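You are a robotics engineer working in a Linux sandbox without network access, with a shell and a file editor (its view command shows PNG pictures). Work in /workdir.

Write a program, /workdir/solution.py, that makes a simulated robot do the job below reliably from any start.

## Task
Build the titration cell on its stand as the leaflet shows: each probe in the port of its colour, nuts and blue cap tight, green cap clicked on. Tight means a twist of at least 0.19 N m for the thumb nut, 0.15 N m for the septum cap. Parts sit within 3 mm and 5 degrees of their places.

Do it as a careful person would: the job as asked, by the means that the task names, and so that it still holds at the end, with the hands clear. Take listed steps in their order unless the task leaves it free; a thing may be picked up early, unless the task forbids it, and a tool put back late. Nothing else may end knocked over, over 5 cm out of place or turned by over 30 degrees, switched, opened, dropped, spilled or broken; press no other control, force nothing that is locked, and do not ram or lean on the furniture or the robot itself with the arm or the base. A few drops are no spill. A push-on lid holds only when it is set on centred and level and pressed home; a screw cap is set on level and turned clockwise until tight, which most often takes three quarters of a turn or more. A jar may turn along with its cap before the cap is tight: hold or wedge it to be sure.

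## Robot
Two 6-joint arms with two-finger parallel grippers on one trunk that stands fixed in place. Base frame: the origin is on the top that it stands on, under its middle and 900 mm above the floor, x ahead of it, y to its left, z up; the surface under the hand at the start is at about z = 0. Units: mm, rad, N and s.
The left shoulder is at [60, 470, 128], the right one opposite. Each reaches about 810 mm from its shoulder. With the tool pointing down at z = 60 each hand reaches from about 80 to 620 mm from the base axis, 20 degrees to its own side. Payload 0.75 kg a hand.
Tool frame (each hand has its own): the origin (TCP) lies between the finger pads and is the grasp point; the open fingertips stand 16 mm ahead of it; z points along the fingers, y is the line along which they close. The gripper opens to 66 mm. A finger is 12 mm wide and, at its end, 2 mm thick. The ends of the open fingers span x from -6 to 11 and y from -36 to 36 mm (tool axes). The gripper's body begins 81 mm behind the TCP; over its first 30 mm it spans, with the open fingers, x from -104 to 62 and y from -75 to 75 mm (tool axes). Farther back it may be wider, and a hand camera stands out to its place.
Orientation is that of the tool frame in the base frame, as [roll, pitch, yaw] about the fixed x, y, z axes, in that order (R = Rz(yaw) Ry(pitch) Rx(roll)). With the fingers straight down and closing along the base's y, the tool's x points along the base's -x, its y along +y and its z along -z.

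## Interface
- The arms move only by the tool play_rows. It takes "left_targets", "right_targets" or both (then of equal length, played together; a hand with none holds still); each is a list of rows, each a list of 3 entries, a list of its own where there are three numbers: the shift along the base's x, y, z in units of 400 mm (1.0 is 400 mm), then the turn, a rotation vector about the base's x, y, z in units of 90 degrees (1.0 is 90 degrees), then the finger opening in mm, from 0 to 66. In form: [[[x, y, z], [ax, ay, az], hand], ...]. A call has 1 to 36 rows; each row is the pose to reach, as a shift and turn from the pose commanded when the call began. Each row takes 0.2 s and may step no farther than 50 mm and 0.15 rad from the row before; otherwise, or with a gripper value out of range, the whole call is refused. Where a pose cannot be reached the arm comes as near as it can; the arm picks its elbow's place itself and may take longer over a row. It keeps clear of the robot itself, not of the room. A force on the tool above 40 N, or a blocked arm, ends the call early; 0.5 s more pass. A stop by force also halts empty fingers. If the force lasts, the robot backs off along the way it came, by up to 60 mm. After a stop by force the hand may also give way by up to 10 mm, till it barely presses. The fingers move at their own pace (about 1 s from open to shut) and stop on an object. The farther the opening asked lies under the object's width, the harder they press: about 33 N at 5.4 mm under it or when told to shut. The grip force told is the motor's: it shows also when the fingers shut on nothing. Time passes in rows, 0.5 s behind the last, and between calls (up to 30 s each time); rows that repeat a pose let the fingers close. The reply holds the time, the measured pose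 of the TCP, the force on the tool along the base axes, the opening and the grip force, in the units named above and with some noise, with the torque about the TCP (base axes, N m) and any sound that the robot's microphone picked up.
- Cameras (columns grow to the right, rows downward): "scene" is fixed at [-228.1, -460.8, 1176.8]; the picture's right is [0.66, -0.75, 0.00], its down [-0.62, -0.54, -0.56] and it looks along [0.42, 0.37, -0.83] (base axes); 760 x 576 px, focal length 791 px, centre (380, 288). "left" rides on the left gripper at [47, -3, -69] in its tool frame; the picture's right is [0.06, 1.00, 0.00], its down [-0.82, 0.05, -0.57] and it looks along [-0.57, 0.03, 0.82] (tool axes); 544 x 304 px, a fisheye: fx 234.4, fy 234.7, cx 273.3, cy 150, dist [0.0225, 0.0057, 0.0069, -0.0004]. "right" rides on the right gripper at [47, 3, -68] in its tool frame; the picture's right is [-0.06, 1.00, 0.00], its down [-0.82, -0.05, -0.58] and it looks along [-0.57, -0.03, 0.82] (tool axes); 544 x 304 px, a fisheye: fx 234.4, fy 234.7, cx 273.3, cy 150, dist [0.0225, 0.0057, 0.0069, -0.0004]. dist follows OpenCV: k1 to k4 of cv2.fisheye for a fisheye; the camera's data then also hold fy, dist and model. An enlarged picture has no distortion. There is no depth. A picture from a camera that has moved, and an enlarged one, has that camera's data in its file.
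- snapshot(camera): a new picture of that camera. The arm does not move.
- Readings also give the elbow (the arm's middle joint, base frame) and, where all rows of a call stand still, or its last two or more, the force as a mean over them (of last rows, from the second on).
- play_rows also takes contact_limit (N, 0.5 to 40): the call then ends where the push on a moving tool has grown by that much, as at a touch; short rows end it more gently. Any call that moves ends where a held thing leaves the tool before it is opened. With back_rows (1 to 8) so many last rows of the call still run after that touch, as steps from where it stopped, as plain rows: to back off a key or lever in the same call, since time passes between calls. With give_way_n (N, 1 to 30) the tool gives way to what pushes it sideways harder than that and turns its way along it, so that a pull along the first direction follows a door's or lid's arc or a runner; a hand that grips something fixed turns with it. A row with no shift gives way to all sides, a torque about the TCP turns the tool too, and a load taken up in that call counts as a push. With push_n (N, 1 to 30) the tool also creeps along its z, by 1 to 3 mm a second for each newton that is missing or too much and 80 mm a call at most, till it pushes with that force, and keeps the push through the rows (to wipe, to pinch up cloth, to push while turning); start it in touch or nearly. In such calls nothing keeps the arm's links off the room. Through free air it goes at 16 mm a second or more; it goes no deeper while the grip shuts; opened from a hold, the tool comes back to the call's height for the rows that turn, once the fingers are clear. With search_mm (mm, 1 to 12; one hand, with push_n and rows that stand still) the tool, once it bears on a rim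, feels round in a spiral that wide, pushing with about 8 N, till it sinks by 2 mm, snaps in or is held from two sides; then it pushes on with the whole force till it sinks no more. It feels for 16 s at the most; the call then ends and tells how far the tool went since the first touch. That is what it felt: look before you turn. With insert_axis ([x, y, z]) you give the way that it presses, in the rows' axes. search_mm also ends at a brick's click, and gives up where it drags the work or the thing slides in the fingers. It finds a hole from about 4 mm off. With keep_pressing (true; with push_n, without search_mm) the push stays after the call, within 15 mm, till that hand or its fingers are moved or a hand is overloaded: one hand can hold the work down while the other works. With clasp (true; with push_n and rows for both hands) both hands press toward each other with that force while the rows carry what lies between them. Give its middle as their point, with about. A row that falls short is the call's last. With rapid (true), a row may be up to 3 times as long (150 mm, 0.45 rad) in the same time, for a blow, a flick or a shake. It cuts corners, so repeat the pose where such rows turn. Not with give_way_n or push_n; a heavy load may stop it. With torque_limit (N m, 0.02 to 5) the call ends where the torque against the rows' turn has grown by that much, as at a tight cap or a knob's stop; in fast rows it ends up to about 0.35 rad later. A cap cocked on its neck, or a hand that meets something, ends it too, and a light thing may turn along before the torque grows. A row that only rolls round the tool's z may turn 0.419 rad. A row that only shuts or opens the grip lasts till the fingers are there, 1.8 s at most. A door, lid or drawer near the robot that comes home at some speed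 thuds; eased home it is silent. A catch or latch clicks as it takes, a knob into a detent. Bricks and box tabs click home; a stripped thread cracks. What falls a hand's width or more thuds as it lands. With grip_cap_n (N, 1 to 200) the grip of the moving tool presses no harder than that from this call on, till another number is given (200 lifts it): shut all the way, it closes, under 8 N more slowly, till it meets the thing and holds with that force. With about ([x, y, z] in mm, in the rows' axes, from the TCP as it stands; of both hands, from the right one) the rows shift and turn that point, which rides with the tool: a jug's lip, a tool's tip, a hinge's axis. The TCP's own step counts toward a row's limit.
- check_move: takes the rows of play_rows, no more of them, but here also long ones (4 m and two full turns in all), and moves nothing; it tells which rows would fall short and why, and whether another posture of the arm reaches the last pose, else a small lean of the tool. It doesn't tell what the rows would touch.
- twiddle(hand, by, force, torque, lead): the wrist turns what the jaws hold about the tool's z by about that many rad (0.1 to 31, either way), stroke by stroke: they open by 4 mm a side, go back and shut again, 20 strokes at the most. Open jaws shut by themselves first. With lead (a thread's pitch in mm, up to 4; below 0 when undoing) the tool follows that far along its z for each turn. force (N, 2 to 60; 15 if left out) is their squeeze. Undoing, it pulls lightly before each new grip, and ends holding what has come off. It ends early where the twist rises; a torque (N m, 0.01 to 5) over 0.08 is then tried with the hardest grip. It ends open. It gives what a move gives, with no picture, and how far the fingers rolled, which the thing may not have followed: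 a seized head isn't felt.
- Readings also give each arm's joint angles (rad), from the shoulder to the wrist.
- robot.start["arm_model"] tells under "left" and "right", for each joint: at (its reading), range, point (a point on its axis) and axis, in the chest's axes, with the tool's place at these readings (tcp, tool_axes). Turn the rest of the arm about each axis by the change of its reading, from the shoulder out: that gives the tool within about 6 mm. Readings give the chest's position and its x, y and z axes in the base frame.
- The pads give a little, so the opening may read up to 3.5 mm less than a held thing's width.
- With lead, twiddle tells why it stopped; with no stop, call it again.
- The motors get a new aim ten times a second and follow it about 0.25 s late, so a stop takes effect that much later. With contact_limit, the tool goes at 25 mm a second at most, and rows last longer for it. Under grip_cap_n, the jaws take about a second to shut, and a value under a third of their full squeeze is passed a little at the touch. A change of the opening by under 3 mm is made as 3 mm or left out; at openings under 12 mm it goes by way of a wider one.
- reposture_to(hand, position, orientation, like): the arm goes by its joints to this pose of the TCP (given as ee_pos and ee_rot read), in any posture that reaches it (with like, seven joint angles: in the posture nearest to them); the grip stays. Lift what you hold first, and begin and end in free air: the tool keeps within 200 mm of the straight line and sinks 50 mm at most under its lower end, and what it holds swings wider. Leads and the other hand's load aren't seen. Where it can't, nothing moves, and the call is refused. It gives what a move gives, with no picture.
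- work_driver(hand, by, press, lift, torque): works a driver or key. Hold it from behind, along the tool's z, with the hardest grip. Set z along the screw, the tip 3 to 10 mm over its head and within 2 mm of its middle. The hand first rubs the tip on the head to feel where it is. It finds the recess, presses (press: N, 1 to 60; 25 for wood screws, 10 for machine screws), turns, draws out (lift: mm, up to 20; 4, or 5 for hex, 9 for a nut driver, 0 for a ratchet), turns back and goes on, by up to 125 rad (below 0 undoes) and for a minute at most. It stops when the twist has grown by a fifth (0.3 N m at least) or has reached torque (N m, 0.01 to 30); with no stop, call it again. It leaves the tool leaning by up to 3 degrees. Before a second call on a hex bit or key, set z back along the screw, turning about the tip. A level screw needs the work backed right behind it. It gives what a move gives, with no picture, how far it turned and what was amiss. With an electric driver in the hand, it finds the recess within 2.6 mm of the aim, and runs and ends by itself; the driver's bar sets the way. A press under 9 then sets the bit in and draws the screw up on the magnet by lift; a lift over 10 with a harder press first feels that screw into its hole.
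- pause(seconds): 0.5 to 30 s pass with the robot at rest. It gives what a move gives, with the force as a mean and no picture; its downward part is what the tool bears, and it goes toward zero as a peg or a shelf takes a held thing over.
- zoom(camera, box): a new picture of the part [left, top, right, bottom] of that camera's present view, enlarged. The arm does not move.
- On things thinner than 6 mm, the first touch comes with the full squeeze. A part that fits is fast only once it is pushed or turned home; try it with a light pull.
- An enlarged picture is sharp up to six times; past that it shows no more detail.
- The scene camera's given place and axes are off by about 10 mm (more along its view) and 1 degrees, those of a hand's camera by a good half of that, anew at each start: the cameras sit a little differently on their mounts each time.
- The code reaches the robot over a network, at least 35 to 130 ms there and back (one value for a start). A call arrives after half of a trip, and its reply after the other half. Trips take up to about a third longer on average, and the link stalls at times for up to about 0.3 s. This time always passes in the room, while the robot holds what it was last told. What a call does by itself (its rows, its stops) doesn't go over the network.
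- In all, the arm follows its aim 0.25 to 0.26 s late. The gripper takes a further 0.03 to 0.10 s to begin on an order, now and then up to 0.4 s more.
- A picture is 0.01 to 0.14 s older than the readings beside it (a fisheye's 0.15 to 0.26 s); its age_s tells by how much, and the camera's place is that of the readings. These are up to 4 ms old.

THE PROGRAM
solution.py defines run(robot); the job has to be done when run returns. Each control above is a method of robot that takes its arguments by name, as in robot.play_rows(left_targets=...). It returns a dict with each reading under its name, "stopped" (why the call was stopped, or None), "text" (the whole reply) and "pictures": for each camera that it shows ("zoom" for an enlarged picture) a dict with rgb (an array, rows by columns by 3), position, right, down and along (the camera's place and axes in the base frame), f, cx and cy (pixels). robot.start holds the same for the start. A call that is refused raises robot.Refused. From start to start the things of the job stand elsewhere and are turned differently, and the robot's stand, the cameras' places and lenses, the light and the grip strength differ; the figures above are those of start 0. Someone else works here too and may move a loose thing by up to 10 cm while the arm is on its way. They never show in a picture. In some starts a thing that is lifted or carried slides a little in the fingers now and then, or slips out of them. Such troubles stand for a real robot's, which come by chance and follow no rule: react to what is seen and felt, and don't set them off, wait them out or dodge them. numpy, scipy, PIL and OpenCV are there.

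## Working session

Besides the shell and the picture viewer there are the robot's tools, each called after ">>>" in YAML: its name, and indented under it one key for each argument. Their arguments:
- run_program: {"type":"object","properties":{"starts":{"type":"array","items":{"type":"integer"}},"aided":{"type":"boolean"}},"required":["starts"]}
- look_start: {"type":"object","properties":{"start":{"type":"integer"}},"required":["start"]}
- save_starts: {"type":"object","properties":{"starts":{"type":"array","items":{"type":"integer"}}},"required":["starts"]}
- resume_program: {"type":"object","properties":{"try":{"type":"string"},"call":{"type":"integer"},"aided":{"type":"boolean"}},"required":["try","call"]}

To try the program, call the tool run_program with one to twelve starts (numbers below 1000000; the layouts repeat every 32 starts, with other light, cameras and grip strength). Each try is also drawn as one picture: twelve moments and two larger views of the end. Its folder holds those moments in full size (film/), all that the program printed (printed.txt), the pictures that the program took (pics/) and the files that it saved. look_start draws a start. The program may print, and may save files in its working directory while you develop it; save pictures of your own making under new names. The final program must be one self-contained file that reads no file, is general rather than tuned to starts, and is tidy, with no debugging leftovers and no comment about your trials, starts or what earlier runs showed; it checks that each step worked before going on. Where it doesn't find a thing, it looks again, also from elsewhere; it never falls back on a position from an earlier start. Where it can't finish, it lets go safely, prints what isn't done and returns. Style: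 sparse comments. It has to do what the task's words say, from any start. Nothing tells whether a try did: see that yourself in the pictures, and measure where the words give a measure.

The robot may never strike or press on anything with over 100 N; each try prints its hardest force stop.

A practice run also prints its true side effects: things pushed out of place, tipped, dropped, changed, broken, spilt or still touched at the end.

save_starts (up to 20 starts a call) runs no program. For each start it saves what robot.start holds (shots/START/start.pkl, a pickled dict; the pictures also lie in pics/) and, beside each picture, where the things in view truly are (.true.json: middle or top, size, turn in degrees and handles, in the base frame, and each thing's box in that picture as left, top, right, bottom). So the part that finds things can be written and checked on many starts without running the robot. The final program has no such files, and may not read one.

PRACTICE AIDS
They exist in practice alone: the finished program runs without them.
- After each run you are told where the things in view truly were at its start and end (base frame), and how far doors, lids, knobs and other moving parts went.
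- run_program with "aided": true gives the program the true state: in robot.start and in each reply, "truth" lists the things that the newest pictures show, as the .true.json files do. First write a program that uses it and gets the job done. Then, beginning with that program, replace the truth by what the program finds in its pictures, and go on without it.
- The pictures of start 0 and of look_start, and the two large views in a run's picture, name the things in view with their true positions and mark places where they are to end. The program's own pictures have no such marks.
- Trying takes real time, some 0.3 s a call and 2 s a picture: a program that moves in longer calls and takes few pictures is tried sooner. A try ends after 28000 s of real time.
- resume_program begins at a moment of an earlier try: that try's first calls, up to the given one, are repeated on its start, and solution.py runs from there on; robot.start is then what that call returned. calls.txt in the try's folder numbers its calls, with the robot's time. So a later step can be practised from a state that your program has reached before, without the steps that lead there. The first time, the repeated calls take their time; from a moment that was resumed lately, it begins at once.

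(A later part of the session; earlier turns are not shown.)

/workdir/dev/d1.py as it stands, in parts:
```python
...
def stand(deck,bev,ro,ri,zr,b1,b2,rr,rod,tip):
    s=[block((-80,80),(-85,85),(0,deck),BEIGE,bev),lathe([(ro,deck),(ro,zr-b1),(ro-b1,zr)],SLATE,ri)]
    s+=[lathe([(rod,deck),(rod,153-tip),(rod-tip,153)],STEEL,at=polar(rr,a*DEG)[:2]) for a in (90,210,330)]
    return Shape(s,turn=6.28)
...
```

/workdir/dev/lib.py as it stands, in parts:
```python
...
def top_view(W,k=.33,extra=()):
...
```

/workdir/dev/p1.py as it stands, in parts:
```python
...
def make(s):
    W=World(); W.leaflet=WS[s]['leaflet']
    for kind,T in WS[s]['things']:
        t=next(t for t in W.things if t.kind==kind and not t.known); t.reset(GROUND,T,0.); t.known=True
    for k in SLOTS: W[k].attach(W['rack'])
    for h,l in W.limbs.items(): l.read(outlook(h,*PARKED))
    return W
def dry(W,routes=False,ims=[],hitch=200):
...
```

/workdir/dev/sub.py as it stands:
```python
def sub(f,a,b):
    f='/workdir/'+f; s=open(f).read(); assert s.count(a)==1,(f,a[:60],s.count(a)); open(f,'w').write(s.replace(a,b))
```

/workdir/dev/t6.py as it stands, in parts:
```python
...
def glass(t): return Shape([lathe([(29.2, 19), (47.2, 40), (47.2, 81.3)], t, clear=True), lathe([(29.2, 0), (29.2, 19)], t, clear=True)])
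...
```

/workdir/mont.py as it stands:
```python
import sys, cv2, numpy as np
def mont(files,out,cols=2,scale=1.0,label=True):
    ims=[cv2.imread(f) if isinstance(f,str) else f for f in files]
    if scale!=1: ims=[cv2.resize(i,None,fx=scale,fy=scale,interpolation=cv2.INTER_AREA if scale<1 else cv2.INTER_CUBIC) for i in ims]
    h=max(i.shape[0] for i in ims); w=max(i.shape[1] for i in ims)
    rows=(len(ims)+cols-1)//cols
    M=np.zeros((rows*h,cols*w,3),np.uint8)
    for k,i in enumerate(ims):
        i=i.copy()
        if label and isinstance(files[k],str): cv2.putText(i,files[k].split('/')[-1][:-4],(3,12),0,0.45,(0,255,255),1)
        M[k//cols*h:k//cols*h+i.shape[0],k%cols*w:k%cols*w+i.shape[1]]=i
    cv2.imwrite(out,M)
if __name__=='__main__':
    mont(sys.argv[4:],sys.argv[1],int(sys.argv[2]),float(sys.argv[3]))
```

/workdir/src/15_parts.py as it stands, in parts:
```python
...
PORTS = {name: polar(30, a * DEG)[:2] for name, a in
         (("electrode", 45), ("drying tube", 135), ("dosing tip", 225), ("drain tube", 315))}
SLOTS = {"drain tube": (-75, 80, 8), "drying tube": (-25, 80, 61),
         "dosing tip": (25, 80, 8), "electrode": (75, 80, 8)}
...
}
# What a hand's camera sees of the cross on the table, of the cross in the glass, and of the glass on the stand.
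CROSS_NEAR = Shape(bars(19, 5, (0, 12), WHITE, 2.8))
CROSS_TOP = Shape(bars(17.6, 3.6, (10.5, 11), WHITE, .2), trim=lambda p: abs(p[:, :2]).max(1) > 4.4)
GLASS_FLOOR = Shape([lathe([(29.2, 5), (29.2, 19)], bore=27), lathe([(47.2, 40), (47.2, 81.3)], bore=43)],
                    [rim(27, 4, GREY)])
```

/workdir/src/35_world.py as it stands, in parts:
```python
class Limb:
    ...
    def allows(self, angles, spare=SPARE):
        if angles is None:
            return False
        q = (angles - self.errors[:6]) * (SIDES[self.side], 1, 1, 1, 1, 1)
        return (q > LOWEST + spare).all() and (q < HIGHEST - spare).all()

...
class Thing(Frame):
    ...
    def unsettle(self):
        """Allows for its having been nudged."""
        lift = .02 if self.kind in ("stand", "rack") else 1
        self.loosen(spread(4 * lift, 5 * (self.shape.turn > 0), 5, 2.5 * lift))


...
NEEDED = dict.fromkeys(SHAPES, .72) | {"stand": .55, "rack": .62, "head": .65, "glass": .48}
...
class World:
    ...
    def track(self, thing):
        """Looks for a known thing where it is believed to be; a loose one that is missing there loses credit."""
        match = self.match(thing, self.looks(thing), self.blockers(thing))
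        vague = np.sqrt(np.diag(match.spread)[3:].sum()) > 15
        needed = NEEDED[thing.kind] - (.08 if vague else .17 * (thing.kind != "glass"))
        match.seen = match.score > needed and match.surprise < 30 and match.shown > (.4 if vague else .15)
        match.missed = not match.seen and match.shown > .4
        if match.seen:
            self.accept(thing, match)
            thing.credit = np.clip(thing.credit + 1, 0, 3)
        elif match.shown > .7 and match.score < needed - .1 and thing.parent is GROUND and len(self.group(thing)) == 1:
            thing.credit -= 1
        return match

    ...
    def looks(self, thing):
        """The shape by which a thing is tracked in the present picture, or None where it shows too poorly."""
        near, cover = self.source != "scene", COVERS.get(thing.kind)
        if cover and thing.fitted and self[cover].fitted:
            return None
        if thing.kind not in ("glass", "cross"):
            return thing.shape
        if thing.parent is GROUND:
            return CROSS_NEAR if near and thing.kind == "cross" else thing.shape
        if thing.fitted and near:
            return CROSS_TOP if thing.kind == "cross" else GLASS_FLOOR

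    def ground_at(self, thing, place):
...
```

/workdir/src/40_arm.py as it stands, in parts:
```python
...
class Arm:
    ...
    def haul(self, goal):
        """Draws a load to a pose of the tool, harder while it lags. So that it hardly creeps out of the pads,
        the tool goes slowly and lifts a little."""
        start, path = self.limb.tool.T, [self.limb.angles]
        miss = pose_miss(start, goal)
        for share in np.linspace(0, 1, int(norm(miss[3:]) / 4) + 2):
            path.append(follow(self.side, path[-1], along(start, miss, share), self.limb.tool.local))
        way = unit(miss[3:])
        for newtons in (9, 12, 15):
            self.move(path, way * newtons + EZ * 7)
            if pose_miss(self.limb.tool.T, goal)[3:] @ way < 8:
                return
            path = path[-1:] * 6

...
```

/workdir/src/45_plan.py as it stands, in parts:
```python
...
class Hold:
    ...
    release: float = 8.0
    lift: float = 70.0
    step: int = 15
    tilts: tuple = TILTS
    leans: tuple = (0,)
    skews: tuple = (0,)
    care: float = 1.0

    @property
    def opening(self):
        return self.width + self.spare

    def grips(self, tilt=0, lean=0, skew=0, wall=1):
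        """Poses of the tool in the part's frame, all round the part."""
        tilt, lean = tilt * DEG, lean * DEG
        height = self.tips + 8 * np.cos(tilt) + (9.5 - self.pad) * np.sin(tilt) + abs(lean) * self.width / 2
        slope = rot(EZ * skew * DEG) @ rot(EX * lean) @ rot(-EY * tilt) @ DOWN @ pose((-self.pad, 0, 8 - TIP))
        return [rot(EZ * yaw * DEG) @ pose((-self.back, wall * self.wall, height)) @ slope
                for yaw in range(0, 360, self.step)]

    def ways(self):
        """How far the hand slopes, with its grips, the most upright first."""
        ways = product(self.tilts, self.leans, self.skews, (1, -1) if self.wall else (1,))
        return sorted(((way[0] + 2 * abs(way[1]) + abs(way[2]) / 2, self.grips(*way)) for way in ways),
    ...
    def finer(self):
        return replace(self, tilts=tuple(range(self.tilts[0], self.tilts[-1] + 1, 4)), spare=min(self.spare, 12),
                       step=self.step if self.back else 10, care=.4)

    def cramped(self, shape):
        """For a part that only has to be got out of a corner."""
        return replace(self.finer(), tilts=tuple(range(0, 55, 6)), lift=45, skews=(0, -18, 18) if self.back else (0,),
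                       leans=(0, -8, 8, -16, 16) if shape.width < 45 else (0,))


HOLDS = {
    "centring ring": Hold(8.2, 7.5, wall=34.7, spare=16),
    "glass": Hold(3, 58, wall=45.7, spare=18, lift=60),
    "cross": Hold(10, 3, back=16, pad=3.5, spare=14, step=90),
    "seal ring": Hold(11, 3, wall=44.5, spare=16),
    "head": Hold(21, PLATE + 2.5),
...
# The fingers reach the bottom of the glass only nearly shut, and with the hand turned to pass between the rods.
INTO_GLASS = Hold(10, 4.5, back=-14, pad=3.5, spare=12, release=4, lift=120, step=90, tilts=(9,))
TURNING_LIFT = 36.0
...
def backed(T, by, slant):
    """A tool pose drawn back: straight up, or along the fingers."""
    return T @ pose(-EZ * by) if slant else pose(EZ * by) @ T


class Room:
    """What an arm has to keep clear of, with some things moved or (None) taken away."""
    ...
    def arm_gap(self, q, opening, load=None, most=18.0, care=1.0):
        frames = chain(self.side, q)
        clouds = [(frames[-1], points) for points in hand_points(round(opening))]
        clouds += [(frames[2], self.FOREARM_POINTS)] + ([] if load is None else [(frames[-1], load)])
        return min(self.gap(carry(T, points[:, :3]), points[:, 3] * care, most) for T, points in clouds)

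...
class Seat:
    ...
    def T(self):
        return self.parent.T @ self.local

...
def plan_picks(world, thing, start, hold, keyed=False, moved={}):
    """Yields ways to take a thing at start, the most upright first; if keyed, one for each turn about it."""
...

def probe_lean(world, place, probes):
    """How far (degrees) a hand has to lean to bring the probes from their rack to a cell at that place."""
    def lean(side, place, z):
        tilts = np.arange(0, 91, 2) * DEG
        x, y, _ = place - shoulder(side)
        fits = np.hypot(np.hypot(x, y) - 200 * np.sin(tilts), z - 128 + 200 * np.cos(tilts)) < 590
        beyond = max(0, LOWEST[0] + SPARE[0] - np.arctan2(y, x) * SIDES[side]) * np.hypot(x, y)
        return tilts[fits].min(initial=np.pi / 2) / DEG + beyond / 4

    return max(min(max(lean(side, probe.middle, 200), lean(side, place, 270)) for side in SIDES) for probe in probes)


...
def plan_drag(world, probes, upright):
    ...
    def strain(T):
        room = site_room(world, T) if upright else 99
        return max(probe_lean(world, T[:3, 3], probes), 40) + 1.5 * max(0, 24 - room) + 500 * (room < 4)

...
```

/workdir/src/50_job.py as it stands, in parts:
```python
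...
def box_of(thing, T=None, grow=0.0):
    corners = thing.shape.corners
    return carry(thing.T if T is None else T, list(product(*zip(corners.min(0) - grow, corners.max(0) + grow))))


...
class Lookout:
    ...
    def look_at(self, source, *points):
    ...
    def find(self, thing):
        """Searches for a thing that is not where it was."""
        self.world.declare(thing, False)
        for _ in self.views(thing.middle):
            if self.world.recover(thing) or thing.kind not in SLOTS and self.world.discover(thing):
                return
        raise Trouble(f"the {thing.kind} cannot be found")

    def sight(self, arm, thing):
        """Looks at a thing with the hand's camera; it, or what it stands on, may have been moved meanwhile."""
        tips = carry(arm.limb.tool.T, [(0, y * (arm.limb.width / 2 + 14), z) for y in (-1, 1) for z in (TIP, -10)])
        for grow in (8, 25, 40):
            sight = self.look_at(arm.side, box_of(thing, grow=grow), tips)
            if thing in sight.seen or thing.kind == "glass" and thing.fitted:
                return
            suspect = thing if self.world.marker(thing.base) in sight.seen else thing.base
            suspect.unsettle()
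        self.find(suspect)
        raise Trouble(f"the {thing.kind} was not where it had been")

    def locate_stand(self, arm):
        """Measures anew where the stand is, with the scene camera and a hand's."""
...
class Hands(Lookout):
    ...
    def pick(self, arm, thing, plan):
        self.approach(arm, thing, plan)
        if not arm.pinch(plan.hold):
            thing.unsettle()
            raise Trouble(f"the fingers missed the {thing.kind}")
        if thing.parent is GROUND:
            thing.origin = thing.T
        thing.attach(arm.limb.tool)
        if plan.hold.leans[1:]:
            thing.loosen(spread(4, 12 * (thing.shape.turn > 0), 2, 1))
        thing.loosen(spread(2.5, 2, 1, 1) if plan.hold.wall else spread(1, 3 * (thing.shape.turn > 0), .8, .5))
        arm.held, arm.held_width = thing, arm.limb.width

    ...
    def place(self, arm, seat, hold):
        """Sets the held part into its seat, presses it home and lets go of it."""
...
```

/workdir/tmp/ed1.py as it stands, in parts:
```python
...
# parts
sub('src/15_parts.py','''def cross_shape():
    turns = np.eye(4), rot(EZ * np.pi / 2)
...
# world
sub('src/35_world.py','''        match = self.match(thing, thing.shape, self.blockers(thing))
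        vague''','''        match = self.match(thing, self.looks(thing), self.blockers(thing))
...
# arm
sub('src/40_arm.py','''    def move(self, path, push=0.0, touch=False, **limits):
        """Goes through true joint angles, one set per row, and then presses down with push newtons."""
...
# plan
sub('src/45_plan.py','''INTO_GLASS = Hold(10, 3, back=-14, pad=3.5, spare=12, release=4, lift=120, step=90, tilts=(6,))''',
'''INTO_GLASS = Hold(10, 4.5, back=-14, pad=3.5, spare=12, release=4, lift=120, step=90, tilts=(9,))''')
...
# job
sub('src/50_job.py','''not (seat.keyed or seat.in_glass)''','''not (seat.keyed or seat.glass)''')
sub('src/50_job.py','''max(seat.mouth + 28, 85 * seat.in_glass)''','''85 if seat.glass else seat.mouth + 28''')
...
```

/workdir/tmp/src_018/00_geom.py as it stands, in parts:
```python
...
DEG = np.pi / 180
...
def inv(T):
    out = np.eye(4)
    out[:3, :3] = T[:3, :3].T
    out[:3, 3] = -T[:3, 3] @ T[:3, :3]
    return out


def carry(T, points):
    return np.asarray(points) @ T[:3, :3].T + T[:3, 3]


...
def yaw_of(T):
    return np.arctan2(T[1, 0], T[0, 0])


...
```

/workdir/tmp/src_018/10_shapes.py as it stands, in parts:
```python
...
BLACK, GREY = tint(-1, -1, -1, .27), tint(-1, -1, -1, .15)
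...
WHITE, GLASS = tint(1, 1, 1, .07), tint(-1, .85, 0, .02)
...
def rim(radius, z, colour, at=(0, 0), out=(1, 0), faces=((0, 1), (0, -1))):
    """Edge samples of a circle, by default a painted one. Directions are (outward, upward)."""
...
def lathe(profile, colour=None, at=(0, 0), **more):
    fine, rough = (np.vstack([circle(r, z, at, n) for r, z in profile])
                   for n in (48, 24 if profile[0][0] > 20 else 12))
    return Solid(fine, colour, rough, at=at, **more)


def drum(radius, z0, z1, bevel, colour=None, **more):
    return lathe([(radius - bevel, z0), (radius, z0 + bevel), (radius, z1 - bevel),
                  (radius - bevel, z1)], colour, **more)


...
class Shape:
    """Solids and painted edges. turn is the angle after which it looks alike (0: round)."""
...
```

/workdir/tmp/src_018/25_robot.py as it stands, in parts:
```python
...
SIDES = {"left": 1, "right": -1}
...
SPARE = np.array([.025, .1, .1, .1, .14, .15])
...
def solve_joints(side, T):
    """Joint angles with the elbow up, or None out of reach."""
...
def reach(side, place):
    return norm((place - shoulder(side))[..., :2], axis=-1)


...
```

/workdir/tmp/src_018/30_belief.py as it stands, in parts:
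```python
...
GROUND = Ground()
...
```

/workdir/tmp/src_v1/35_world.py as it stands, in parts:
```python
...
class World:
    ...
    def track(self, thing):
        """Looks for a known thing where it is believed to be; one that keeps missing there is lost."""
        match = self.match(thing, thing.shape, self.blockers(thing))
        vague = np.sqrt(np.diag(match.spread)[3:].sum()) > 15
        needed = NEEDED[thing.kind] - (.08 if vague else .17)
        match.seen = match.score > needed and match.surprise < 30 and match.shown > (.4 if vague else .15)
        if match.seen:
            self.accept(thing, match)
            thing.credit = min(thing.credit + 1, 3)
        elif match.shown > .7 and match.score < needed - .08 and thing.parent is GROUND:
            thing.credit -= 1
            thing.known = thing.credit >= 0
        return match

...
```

```bash
cd /workdir && cp -r src tmp/src_022 && cd dev && python - <<'E'
from sub import sub
sub('src/40_arm.py','for newtons in (9, 12, 15):','for newtons in (6, 9, 12):')
sub('src/15_parts.py','''# What a hand's camera sees of the cross on the table, of the cross in the glass, and of the glass on the stand.''','''# What a hand's camera sees of the cross on the table, of the cross in the glass, and of the glass.''')
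sub('src/15_parts.py','''GLASS_FLOOR = Shape([lathe([(29.2, 5), (29.2, 19)], bore=27), lathe([(47.2, 40), (47.2, 81.3)], bore=43)],
                    [rim(27, 4, GREY)])''','''GLASS_RIM = Shape([drum(5, 0, 1, .1)], [rim(47.2, 81.3, GLASS * 1.5)])''')
sub('src/35_world.py','''        if thing.kind not in ("glass", "cross"):
            return thing.shape
        if thing.parent is GROUND:
            return CROSS_NEAR if near and thing.kind == "cross" else thing.shape
        if thing.fitted and near:
            return CROSS_TOP if thing.kind == "cross" else GLASS_FLOOR
''','''        if thing.kind == "glass" and near:
            return GLASS_RIM
        if thing.kind == "cross" and near:
            return CROSS_TOP if thing.fitted else CROSS_NEAR if thing.parent is GROUND else None
        if thing.kind not in ("glass", "cross") or thing.parent is GROUND:
            return thing.shape
''')
sub('src/35_world.py','''        needed = NEEDED[thing.kind] - (.08 if vague else .17 * (thing.kind != "glass"))
''','''        needed = NEEDED[thing.kind] - (.08 if vague else .17)
        if thing.kind == "glass":
            needed = .62 if thing.held else NEEDED["glass"]
''')
sub('src/35_world.py','''    @property
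    def middle(self):
        return carry(self.T, self.shape.middle)
''','''    @property
    def held(self):
        return self.parent is not GROUND and not isinstance(self.parent, Thing)

    @property
    def middle(self):
        return carry(self.T, self.shape.middle)
''')
sub('src/50_job.py','''            suspect.unsettle()
        self.find(suspect)
''','''            suspect.unsettle()
        if thing.parent is GROUND and thing in self.look_at("scene", box_of(thing, grow=60)).seen:
            return
        self.find(suspect)
''')
sub('src/45_plan.py','tilts=(9,))','tilts=(13,))')
E
(python p1.py 0 1 2 3 4 5 6 7 8 9 > ../tmp/p1a.txt & python p1.py 10 11 12 13 14 15 16 17 18 19 > ../tmp/p1b.txt; wait); cat ../tmp/p1a.txt ../tmp/p1b.txt
```

```text
0 [477, 729] cent:l12 glas:l0 (r0 cros:l13 seal:l0 head:l0 nut:l40@l (r12 nut:l0@l (r0 nut:l0@l (r0 sept:l12 blue:l0@l elec:r58 drai:l24 dryi:l33 dosi:l45 (r24 gree:l24 7.2s
1 [361, 681] cent:l12 glas:l0 (r0 cros:l13 seal:l0 head:l0 nut:l0@l nut:l33@l nut:r24@l sept:l12 blue:l24@l drai:l24 elec:r52 dryi:l33 dosi:l40 gree:l24 5.9s
2 [448, 578] cent:l12 glas:l0 (r33 cros:l13 seal:l0 head:l0 nut:l24@l nut:l12@l nut:r0@l sept:r24 blue:l12@l elec:r24 dosi:r40 dryi:r33 drai:r24 gree:l12 6.7s
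3 [880, 735] [head:r0 [seal:r0 [glas:r40 [nut:r12 DRAG[-75 -95]r33 DRAG[-75 -97]r33 DRAG[-75 -75]r33 cent:r12 glas:r0 cros:r13 seal:r0 head:r0 nut:r12@r nut:r0@r (l0 nut:r0@r SEPT!!! blue:r12@r [gree:r0 DRAG[-20 100]r40 DRAG[-13  72]r45 DRAG[-15  82]l52 DRAG[ 0 90]l40 elec:l52 dosi:l33 dryi:l40 drai:l40 gree:r24 37.1s
4 [748, 610] [head:r0 [cent:r0 [glas:r0 DRAG[-37 -97]r33 DRAG[-45 -90]r33 cent:r12 glas:r0 (l89* (r15* cros:r13 seal:r12 head:r0 nut:r24@r (l33 nut:r0@r (l33 nut:r0@r sept:r12 (l33 blue:r0@r DRAG[27 40]l64 DRAG[21 36]l52 DRAG[18 36]l58 [gree:r0 DRAG[-36  27]r40 drai:r40 DOSI!!! elec:l52 dryi:r52 gree:r12 68.6s
5 [399, 659] cent:l12 glas:l0 (l33 cros:l13 seal:l0 head:l0 (r50* nut:l0@l (r12 nut:l0@l NUT!!!@l sept:l24 blue:r40@l drai:l24 elec:r45 dryi:l33 dosi:l45 gree:l0 10.0s
6 [403, 667] cent:l12 glas:l0 (r0 cros:l13 seal:l0 head:l0 nut:l12@l nut:l0@l nut:l24@l sept:l24 blue:r40@l drai:l24 elec:r45 dryi:l33 dosi:l45 (r0 gree:l0 6.4s
7 [560, 484] [glas:l0 DRAG[-30  90]l33 cent:r12 glas:l0 (r12 cros:r13 seal:l0 head:l0 nut:r24@r nut:r24@l nut:r12@l sept:l0 blue:r12@l dosi:r24 elec:r12 dryi:r12 drai:r24 gree:r12 9.2s
8 [359, 614] [cros:l24 DRAG[75  0]l33 cent:l12 glas:l0 (l24 cros:l13 seal:l0 head:l0 nut:l0@l nut:l12@l nut:r45@l sept:l24 blue:l12@l drai:l24 dosi:r40 dryi:l33 elec:l58 gree:r33 10.0s
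9 [428, 669] cent:l12 glas:l0 (r12 cros:l13 seal:l0 head:l0 nut:l0@l (r24 nut:l12@l nut:r24@l sept:l12 blue:l12@l drai:l24 elec:r45 dryi:l33 dosi:l45 (r12 gree:l0 6.8s
10 [575, 486] DRAG[-15 -30]l33 cent:r12 glas:r12 cros:r13 seal:l12 head:l24 nut:r0@r nut:r0@r nut:r0@r sept:l24 blue:r0@r dosi:r0 elec:r0 dryi:r0 drai:r0 gree:r0 6.1s
11 [291, 687] [glas:l0 DRAG[60  0]l33 cent:l12 glas:l0 (r33 cros:l13 seal:l0 head:l0 nut:l24@l (r33 nut:l24@l nut:r33@l (r0 sept:l0 blue:l33@l elec:l40 drai:l12 dryi:l12 dosi:l24 (r0 gree:l0 10.2s
12 [479, 559] cent:l12 glas:l12 cros:l13 seal:l0 head:l0 nut:r24@l nut:r24@l nut:r0@r sept:r12 blue:r12@l elec:r33 dosi:r40 dryi:r24 drai:r24 gree:l24 6.6s
13 [331, 701] cent:l12 glas:l0 seal:l0 head:l0 nut:l24@l nut:l0@l nut:l40@l sept:l0 blue:l0@l dosi:l33 drai:l12 elec:l40 dryi:l12 gree:l24 5.4s
14 [393, 697] cent:l12 glas:l0 (l43* cros:l13 seal:l0 head:l0 nut:l0@l nut:l12@l nut:l24@l (r24 sept:l12 blue:l12@l drai:l24 elec:r64~1.0 dryi:l33 dosi:l45 (r0 gree:l0 7.2s
15 [911, 743] [cent:r0 [glas:r0 [sept:r24 DRAG[-90 -40]r33 DRAG[-90 -37]r33 DRAG[-90 -30]r33 cent:r12 glas:r0 (l12 cros:r13 seal:r12 head:r0 (l33 nut:r0@r (l12 nut:r0@r (l12 nut:r0@r sept:r0 (l12 blue:r0@r DRAG[-22  49]r40 DRAG[-18  36]l58 DRAG[-45  90]l40 elec:l52* dosi:l40 drai:r33 dryi:r45 gree:l45 35.1s
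16 [365, 660] cent:l12 glas:l12 (r0 cros:l13 seal:l0 head:l0 nut:l0@l nut:l12@l nut:l33@l sept:l0 blue:l12@l drai:l24 dosi:r40 dryi:l24 elec:l52 gree:l0 6.1s
17 [743, 760] [cent:r0 [nut:r24 DRAG[-75 -60]r40 DRAG[-75 -60]r33 DRAG[-75 -60]r33 cent:r12 glas:r45 (r12 cros:r13 seal:r24 head:r0 nut:l40@r nut:r0@r (l12 nut:r12@r (l12 sept:r12 (l12 blue:r12@r DRAG[  0 105]l40 drai:l52 elec:l40 dosi:l56* dryi:l33 gree:l33 28.4s
18 [357, 641] cent:l12 glas:l0 (r40 cros:l13 seal:l0 head:l0 nut:l0@l nut:l33@l nut:r24@l blue:l33@l drai:l24 elec:r40 dryi:l24 dosi:l40 gree:l33 6.5s
19 [513, 469] DRAG[45  0]l33 cent:l12 glas:l0 (r71* cros:r13 seal:l0 head:l12 nut:r12@r nut:r12@l nut:r0@r sept:r12 blue:r0@r elec:r0 dosi:r12 dryi:r0 drai:r0 gree:r24 7.7s
```

```bash
cd /workdir/dev && cat > p5.py <<'E'
from p1 import *
ims=[]
for s in range(20):
    W=make(s); im=top_view(W,.27); cv2.putText(im,str(s),(3,14),0,.5,(0,0,255),2); ims.append(im)
mont(ims,'../tmp/m.png',4)
E
python p5.py
```

```text
(no output)
```

View /workdir/tmp/m.png

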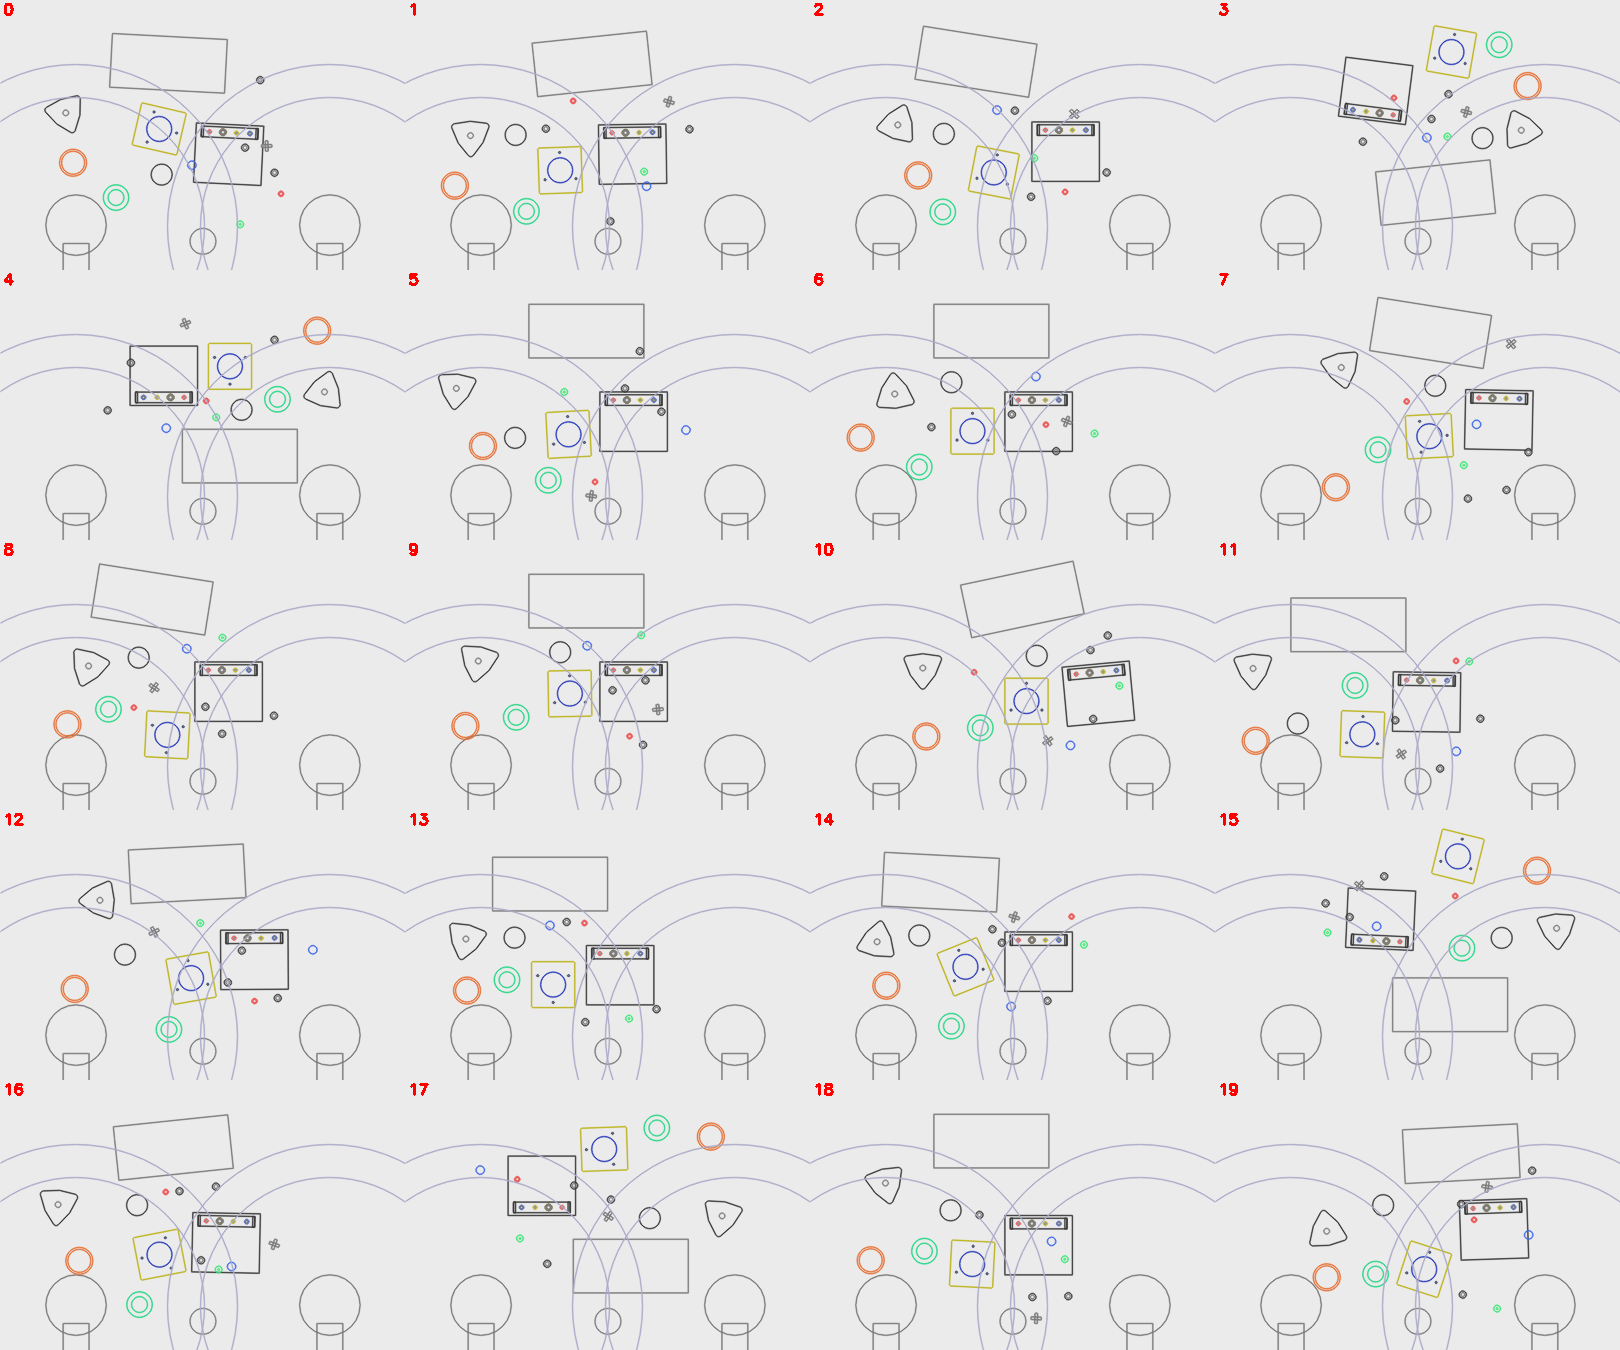

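```bash
cd /workdir/dev && cat > p6.py <<'E'
import p1
from p1 import *
s=int(sys.argv[1]); kind=sys.argv[2]
W=make(s); old=p1.plan_move; ims=[]
def pm(W,th,seat,failed=()):
    try: return old(W,th,seat,failed)
    except Trouble:
        if th.kind==kind:
            ims.append(top_view(W,.8))
            print(th.middle,[reach(h,th.middle) for h in SIDES],'in rack',carry(inv(W['rack'].T),th.middle),'seat',seat.T[:3,3],[reach(h,seat.T[:3,3]) for h in SIDES])
            for nm,hold in(('n',seat.hold),('f',seat.hold.finer()),('c',seat.hold.cramped(th.shape))):
                print(nm,[(p.side,p.slope,round(p.cost)) for p in plan_picks(W,th,th.T,hold)][:12])
                if th.kind in SLOTS: print('  place',[(p.side,p.slope,round(p.cost)) for p in plan_picks(W,th,seat.T,replace(hold,opening=hold.width+8) if 0 else hold)][:12])
        raise
p1.plan_move=pm
print(dry(W,False,[]))
mont(ims,'../tmp/m%d.png'%s,1)
E
python p6.py 3 septum & python p6.py 4 'dosing tip'; wait
```

```text
[539.  89.  11.] [np.float64(612.0473837865824), np.float64(736.1535165982705)] in rack [-70.44  17.4   11.  ] seat [ 485.01 -392.36  149.5 ] [np.float64(961.4052450366745), np.float64(432.0400828371337)]
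n []
f []
c []
[head:r0 [seal:r0 [glas:r40 [nut:r12 DRAG[-75 -95]r33 DRAG[-75 -97]r33 DRAG[-75 -75]r33 cent:r12 glas:r0 cros:r13 seal:r0 head:r0 nut:r12@r nut:r0@r (l0 nut:r0@r SEPT!!! blue:r12@r [gree:r0 DRAG[-20 100]r40 DRAG[-13  72]r45 DRAG[-15  82]l52 DRAG[ 0 90]l40 elec:l52 dosi:l33 dryi:l40 drai:l40 gree:r24
[430. 170.  63.] [np.float64(476.34021455258215), np.float64(739.2563831310488)] in rack [25. 80. 63.] seat [ 484.78 -133.61   72.4 ] [np.float64(738.0970265565384), np.float64(541.8478533018949)]
n [('left', 0.0, 2), ('left', 12.0, 13), ('left', 24.0, 26), ('left', 33.0, 36), ('left', 40.0, 46), ('left', 45.0, 58), ('left', 52.0, 68), ('left', 58.0, 76), ('left', 64.0, 83)]
  place [('right', 24.0, 41), ('right', 33.0, 51), ('right', 40.0, 66), ('right', 45.0, 69), ('right', 52.0, 69), ('right', 58.0, 75), ('right', 64.0, 82)]
f [('left', 0.0, 2), ('left', 4.0, 5), ('left', 8.0, 9), ('left', 12.0, 13), ('left', 16.0, 17), ('left', 20.0, 21), ('left', 24.0, 25), ('left', 28.0, 29), ('left', 32.0, 35), ('left', 36.0, 39), ('left', 40.0, 45), ('left', 44.0, 52)]
  place [('right', 20.0, 43), ('right', 24.0, 39), ('right', 28.0, 43), ('right', 32.0, 47), ('right', 36.0, 55), ('right', 40.0, 58), ('right', 44.0, 61), ('right', 48.0, 64), ('right', 52.0, 68), ('right', 56.0, 72), ('right', 60.0, 77), ('right', 64.0, 81)]
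c [('left', 0.0, 1), ('left', 6.0, 7), ('left', 12.0, 13), ('left', 16.0, 18), ('left', 16.0, 18), ('left', 18.0, 19), ('left', 22.0, 24), ('left', 22.0, 23), ('left', 24.0, 25), ('left', 28.0, 29), ('left', 28.0, 29), ('left', 30.0, 32)]
  place [('right', 12.0, 24), ('right', 16.0, 22), ('right', 16.0, 22), ('right', 18.0, 28), ('right', 22.0, 30), ('right', 22.0, 27), ('right', 24.0, 34), ('right', 28.0, 37), ('right', 28.0, 34), ('right', 30.0, 44), ('right', 32.0, 36), ('right', 32.0, 36)]
[head:r0 [cent:r0 [glas:r0 DRAG[-37 -97]r33 DRAG[-45 -90]r33 cent:r12 glas:r0 (l89* (r15* cros:r13 seal:r12 head:r0 nut:r24@r (l33 nut:r0@r (l33 nut:r0@r sept:r12 (l33 blue:r0@r DRAG[27 40]l64 DRAG[21 36]l52 DRAG[18 36]l58 [gree:r0 DRAG[-36  27]r40 drai:r40 DOSI!!! elec:l52 dryi:r52 gree:r12
```

```bash
cd /workdir/dev && cat > p7.py <<'E'
from p1 import *
W=make(3); th=W['septum']; 
W['stand'].known=False
R=Room(W,'left',{th:None}); h=HOLDS['septum'].cramped(th.shape)
res=[]
for tilt in range(-42,55,6):
  for lean in (0,-8,8,-16,16,-24,24):
    best=-99
    for k,g in enumerate(h.grips(tilt,lean)):
        qs=[solve_joints('left',backed(th.T@g,z,False)) for z in (0,45)]
        if all(R.limb.allows(q,SPARE*.4) for q in qs):
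            gap=min(R.arm_gap(q,h.opening,care=.4) for q in qs)
            if gap>best: best,bk=gap,k*10
    if best>-4: res.append((round(best,1),tilt,lean,bk))
print(sorted(res)[::-1])
E
python p7.py
```

```text
[(np.float64(5.0), 54, -24, 30), (np.float64(-1.4), 48, -24, 40), (np.float64(-1.8), -42, 24, 220), (np.float64(-1.9), 54, -16, 30), (np.float64(-2.0), 42, -24, 40), (np.float64(-2.9), 48, -16, 30), (np.float64(-2.9), 18, -24, 80), (np.float64(-3.4), 24, 16, 350), (np.float64(-3.5), 18, -16, 70), (np.float64(-3.5), -42, -24, 170), (np.float64(-3.6), -12, -24, 140), (np.float64(-3.7), -18, -24, 150), (np.float64(-3.7), -24, -16, 170), (np.float64(-3.9), 18, 24, 330)]
```

```bash
cd /workdir/dev && python - <<'E'
from lib import *
ims=[]
for s in (3,4,15,17):
    im=cv2.imread(glob.glob(f'../shots/{s}/pics/*scene.png')[0]); ims.append(im)
mont(ims,'../tmp/m.png',2)
E
ls ../runs/018_start8/film | head -20; ls ../tmp | head -80
```

```text
00_0s.png
01_57s.png
02_119s.png
03_184s.png
04_264s.png
05_378s.png
06_554s.png
07_661s.png
08_819s.png
09_949s.png
10_1126s.png
11_1314s.png
a.png
a0.png
a1.png
a10.png
a17.png
b.png
c.png
c.txt
ed.py
ed1.py
g.txt
l10.txt
l12.txt
l16.txt
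l8.txt
lags.pkl
leaflet.png
leaflet.txt
m.png
m0.png
m1.png
m3.png
m4.png
mH.png
o1.txt
o2.txt
p1a.txt
p1b.txt
pa.txt
pb.txt
src_016
src_018
src_022
src_v1
```

View /workdir/tmp/m.png

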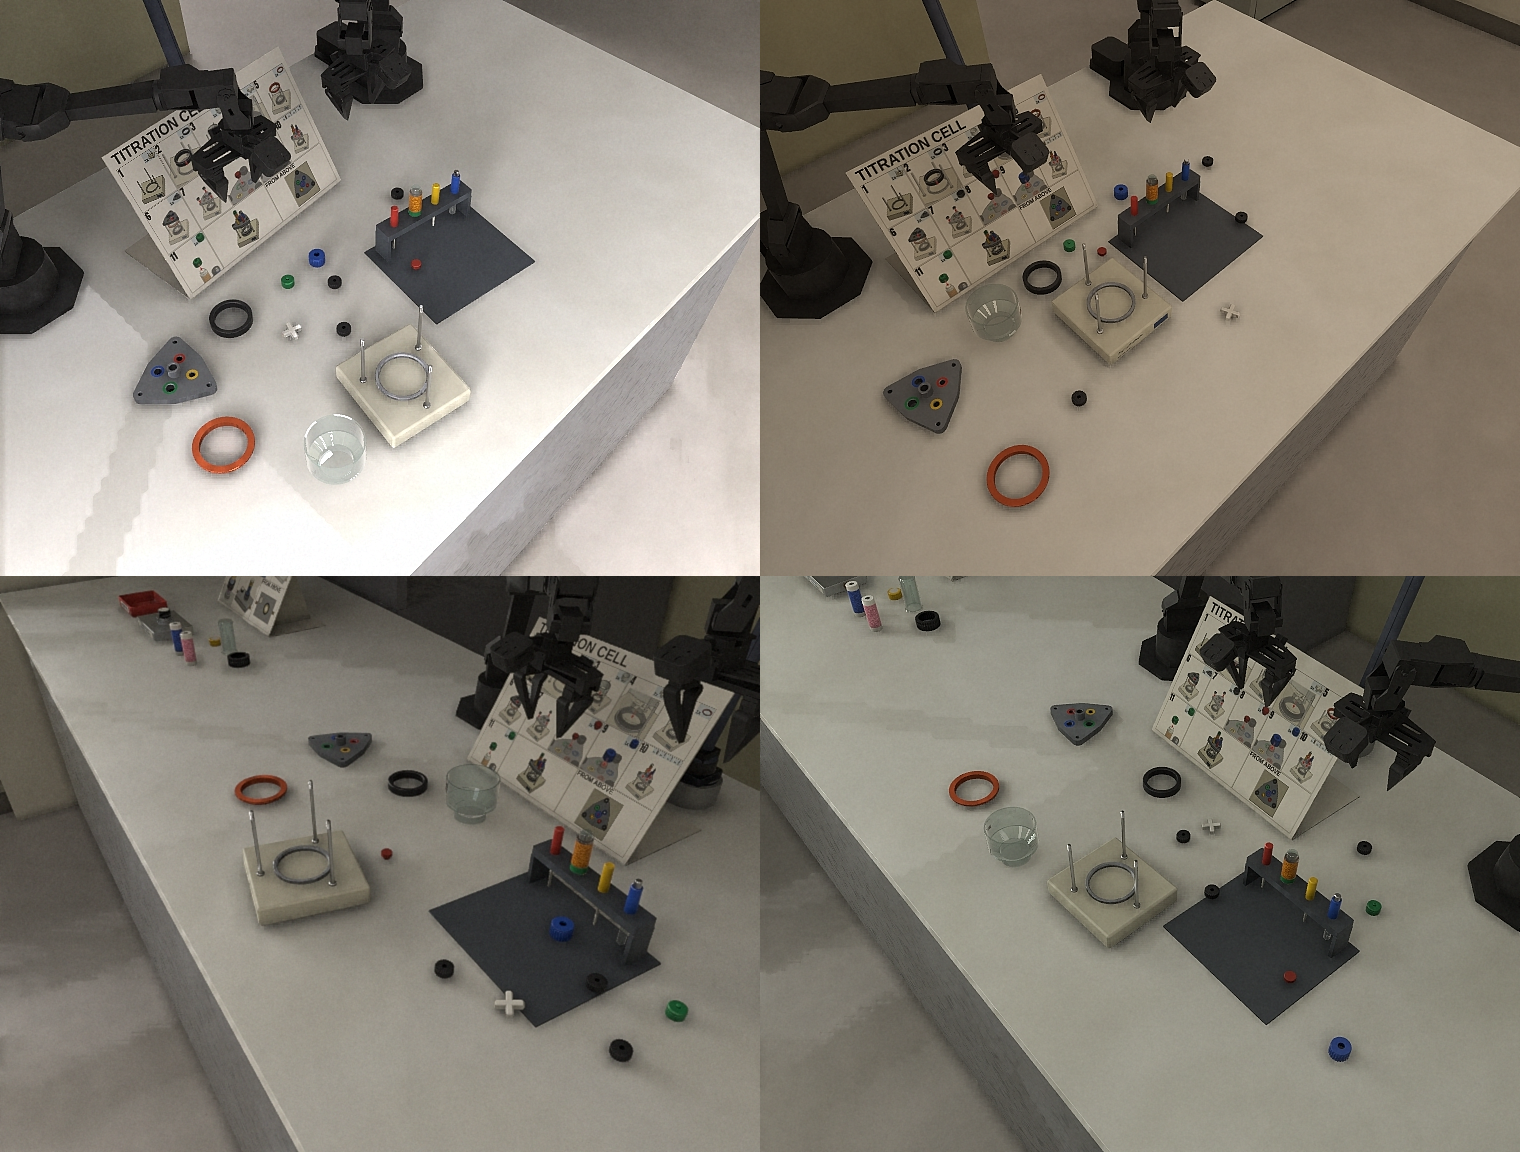

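```bash
cd /workdir/dev && python - <<'E'
from sub import sub
sub('src/45_plan.py','leans=(0, -8, 8, -16, 16) if shape.width < 45 else (0,))','leans=tuple(range(-24, 25, 8)) if shape.width < 45 else (0,))')
sub('src/45_plan.py','if plan.hold.leans[1:]:' if 0 else '''def probe_lean(world, place, probes):
    """How far (degrees) a hand has to lean to bring the probes from their rack to a cell at that place."""''','''def probe_lean(T, probes):
    """How far (degrees) a hand has to lean to bring the probes from their rack to a stand at T."""''')
sub('src/45_plan.py','''    return max(min(max(lean(side, probe.middle, 200), lean(side, place, 270)) for side in SIDES) for probe in probes)''','''    return max(min(max(lean(side, probe.middle, 200), lean(side, carry(T, [*PORTS[probe.kind], 0]), 270))
                   for side in SIDES) for probe in probes)''')
sub('src/45_plan.py','probe_lean(world, T[:3, 3], probes)','probe_lean(T, probes)')
E
(python p1.py 3 15 > ../tmp/p1a.txt & python p1.py 4 17 14 8 > ../tmp/p1b.txt; wait); cat ../tmp/p1a.txt ../tmp/p1b.txt
```

```text
3 [880, 735] [head:r0 [seal:r0 [glas:r40 [nut:r12 DRAG[-75 -95]r33 DRAG[-75 -97]r33 DRAG[-75 -75]r33 cent:r12 glas:r0 cros:r13 seal:r0 head:r0 nut:r12@r nut:r0@r (l0 nut:r0@r (l102*~-1.0 sept:r0 blue:r12@r [gree:r0 DRAG[-20 100]r40 DRAG[-13  72]r45 DRAG[-15  82]l52 DRAG[-15  90]l40 elec:l45 dosi:l33 dryi:l33 drai:l40 gree:r24 41.2s
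15 [911, 743] [cent:r0 [glas:r0 [sept:r24 DRAG[-90 -40]r33 DRAG[-90 -37]r33 DRAG[-90 -30]r33 cent:r12 glas:r0 (l12 cros:r13 seal:r12 head:r0 (l33 nut:r0@r (l12 nut:r0@r (l12 nut:r0@r sept:r0 (l12 blue:r0@r DRAG[-22  49]r40 DRAG[-18  36]l58 DRAG[-45  90]l40 elec:l52* dosi:l40 drai:r33 dryi:r45 gree:l45 40.0s
4 [748, 610] [head:r0 [cent:r0 [glas:r0 DRAG[-37 -97]r33 DRAG[-60 -45]r33 cent:r12 glas:r0 CROS!!! seal:r12 head:r0 nut:r24@r (l24 nut:r0@r (l24 nut:r0@r sept:r12 (l24 blue:r0@r DRAG[ 0 60]l52 drai:r40 DOSI!!! elec:l58 dryi:r52 gree:r0 36.2s
17 [743, 760] [cent:r0 [nut:r24 DRAG[-75 -60]r40 DRAG[-75 -60]r33 DRAG[-75 -60]r33 cent:r12 glas:r45 (r12 cros:r13 seal:r24 head:r0 nut:l40@r nut:r0@r (l12 nut:r12@r (l12 sept:r12 (l12 blue:r12@r DRAG[ 0 75]l40 elec:l45 DRAI!!! DOSI!!! dryi:l33 gree:l40 31.2s
14 [393, 697] cent:l12 glas:l0 (l43* cros:l13 seal:l0 head:l0 nut:l0@l nut:l12@l nut:l24@l (r24 sept:l12 blue:l12@l drai:l24 elec:r64~1.0 dryi:l33 dosi:l45 (r0 gree:l0 7.2s
8 [359, 614] [cros:l24 DRAG[75  0]l33 cent:l12 glas:l0 (l24 cros:l13 seal:l0 head:l0 nut:l0@l nut:l12@l nut:r45@l sept:l24 blue:l12@l drai:l24 dosi:r40 dryi:l33 elec:l58 gree:r33 11.0s
```

```bash
cd /workdir/dev && python - <<'E'
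from p1 import *
# leaflet and parts relative to the rack
for s in range(20):
    W=make(s); R=W['rack'].T; L=inv(R)@W.leaflet
    sm=np.array([carry(inv(R),t.middle)[:2] for t in W.things if t.known and t.kind in('nut','septum','blue cap','green cap','cross')])
    print(s,'rack',R[:2,3].round(),round(yaw_of(R)/DEG),'leaf',L[:2,3].round(),round(yaw_of(L)/DEG),'stand',(inv(R)@W['stand'].T)[:2,3].round(),'small',sm.min(0).round(),sm.max(0).round(),'maxreach',max(round(min(reach(h,t.middle) for h in SIDES)) for t in W.things if t.known))
E
python p6.py 4 cross
```

```text
0 rack [331. -95.] -93 leaf [-239.  230.] 0 stand [-261.   81.] small [-134. -257.] [201. 280.] maxreach 603
1 rack [331. -91.] -89 leaf [-137.  241.] 5 stand [-269.  -56.] small [-320. -248.] [212. 200.] maxreach 579
2 rack [ 340. -195.] -90 leaf [-347.  239.] -9 stand [-266.  -77.] small [-254. -167.] [152. 154.] maxreach 633
3 rack [565. 157.] 83 leaf [-246.  253.] 13 stand [-260. -178.] small [-343.  -22.] [ 23. 193.] maxreach 735
4 rack [510. 145.] 90 leaf [-281.  202.] 0 stand [-245.  -35.] small [-410. -193.] [208. 194.] maxreach 760
5 rack [340. -95.] -90 leaf [-175.  240.] 0 stand [-241.  -47.] small [-257. -275.] [194. 261.] maxreach 645
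6 rack [340. -95.] -90 leaf [-175.  240.] 0 stand [-245.  -35.] small [-397. -109.] [207. 167.] maxreach 590
7 rack [ 347. -299.] -91 leaf [-272.  222.] -8 stand [-256.  -66.] small [-343. -294.] [112. 282.] maxreach 582
8 rack [340. -95.] -90 leaf [-298.  247.] -9 stand [-227. -160.] small [-351. -156.] [168. 200.] maxreach 624
9 rack [340. -95.] -90 leaf [-175.  240.] 0 stand [-236.   -7.] small [-172. -197.] [ 90. 209.] maxreach 600
10 rack [ 332. -316.] -85 leaf [-237.  279.] 7 stand [-268.   -3.] small [-451. -181.] [ 80. 212.] maxreach 563
11 rack [302. -32.] -91 leaf [-292.  186.] 1 stand [-236. -123.] small [-115. -246.] [200. 154.] maxreach 563
12 rack [ 347. -190.] -90 leaf [-243.  224.] 3 stand [-235.  -67.] small [-371. -153.] [217. 137.] maxreach 625
13 rack [290. -45.] -90 leaf [-259.  242.] 0 stand [-248.  -35.] small [-260. -174.] [135. 197.] maxreach 571
14 rack [340. -95.] -90 leaf [-368.  199.] -3 stand [-271.  -19.] small [-171. -166.] [168. 167.] maxreach 644
15 rack [497. 138.] 87 leaf [-267.  209.] 3 stand [-275. -246.] small [-272. -159.] [206.  58.] maxreach 743
16 rack [299. -85.] -91 leaf [-190.  254.] 7 stand [-245.  -48.] small [-227.  -99.] [179. 208.] maxreach 615
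17 rack [510. 245.] 90 leaf [-329.  202.] 0 stand [-231. -136.] small [-256.  -58.] [228. 289.] maxreach 743
18 rack [290. -95.] -90 leaf [-175.  290.] 0 stand [-246.  -70.] small [-219. -271.] [110. 112.] maxreach 546
19 rack [ 349. -282.] -88 leaf [-110.  188.] 1 stand [-263. -139.] small [-123. -294.] [148. 213.] maxreach 509
[703.    65.     5.75] [np.float64(759.9171007419164), np.float64(836.4651815825928)] in rack [ -80.   -193.      5.75] seat [ 439.53 -211.07   41.  ] [np.float64(779.6765476120868), np.float64(459.44822561873883)]
n []
f []
c []
[head:r0 [cent:r0 [glas:r0 DRAG[-37 -97]r33 DRAG[-60 -45]r33 cent:r12 glas:r0 CROS!!! seal:r12 head:r0 nut:r24@r (l24 nut:r0@r (l24 nut:r0@r sept:r12 (l24 blue:r0@r DRAG[ 0 60]l52 drai:r40 DOSI!!! elec:l58 dryi:r52 gree:r0
```

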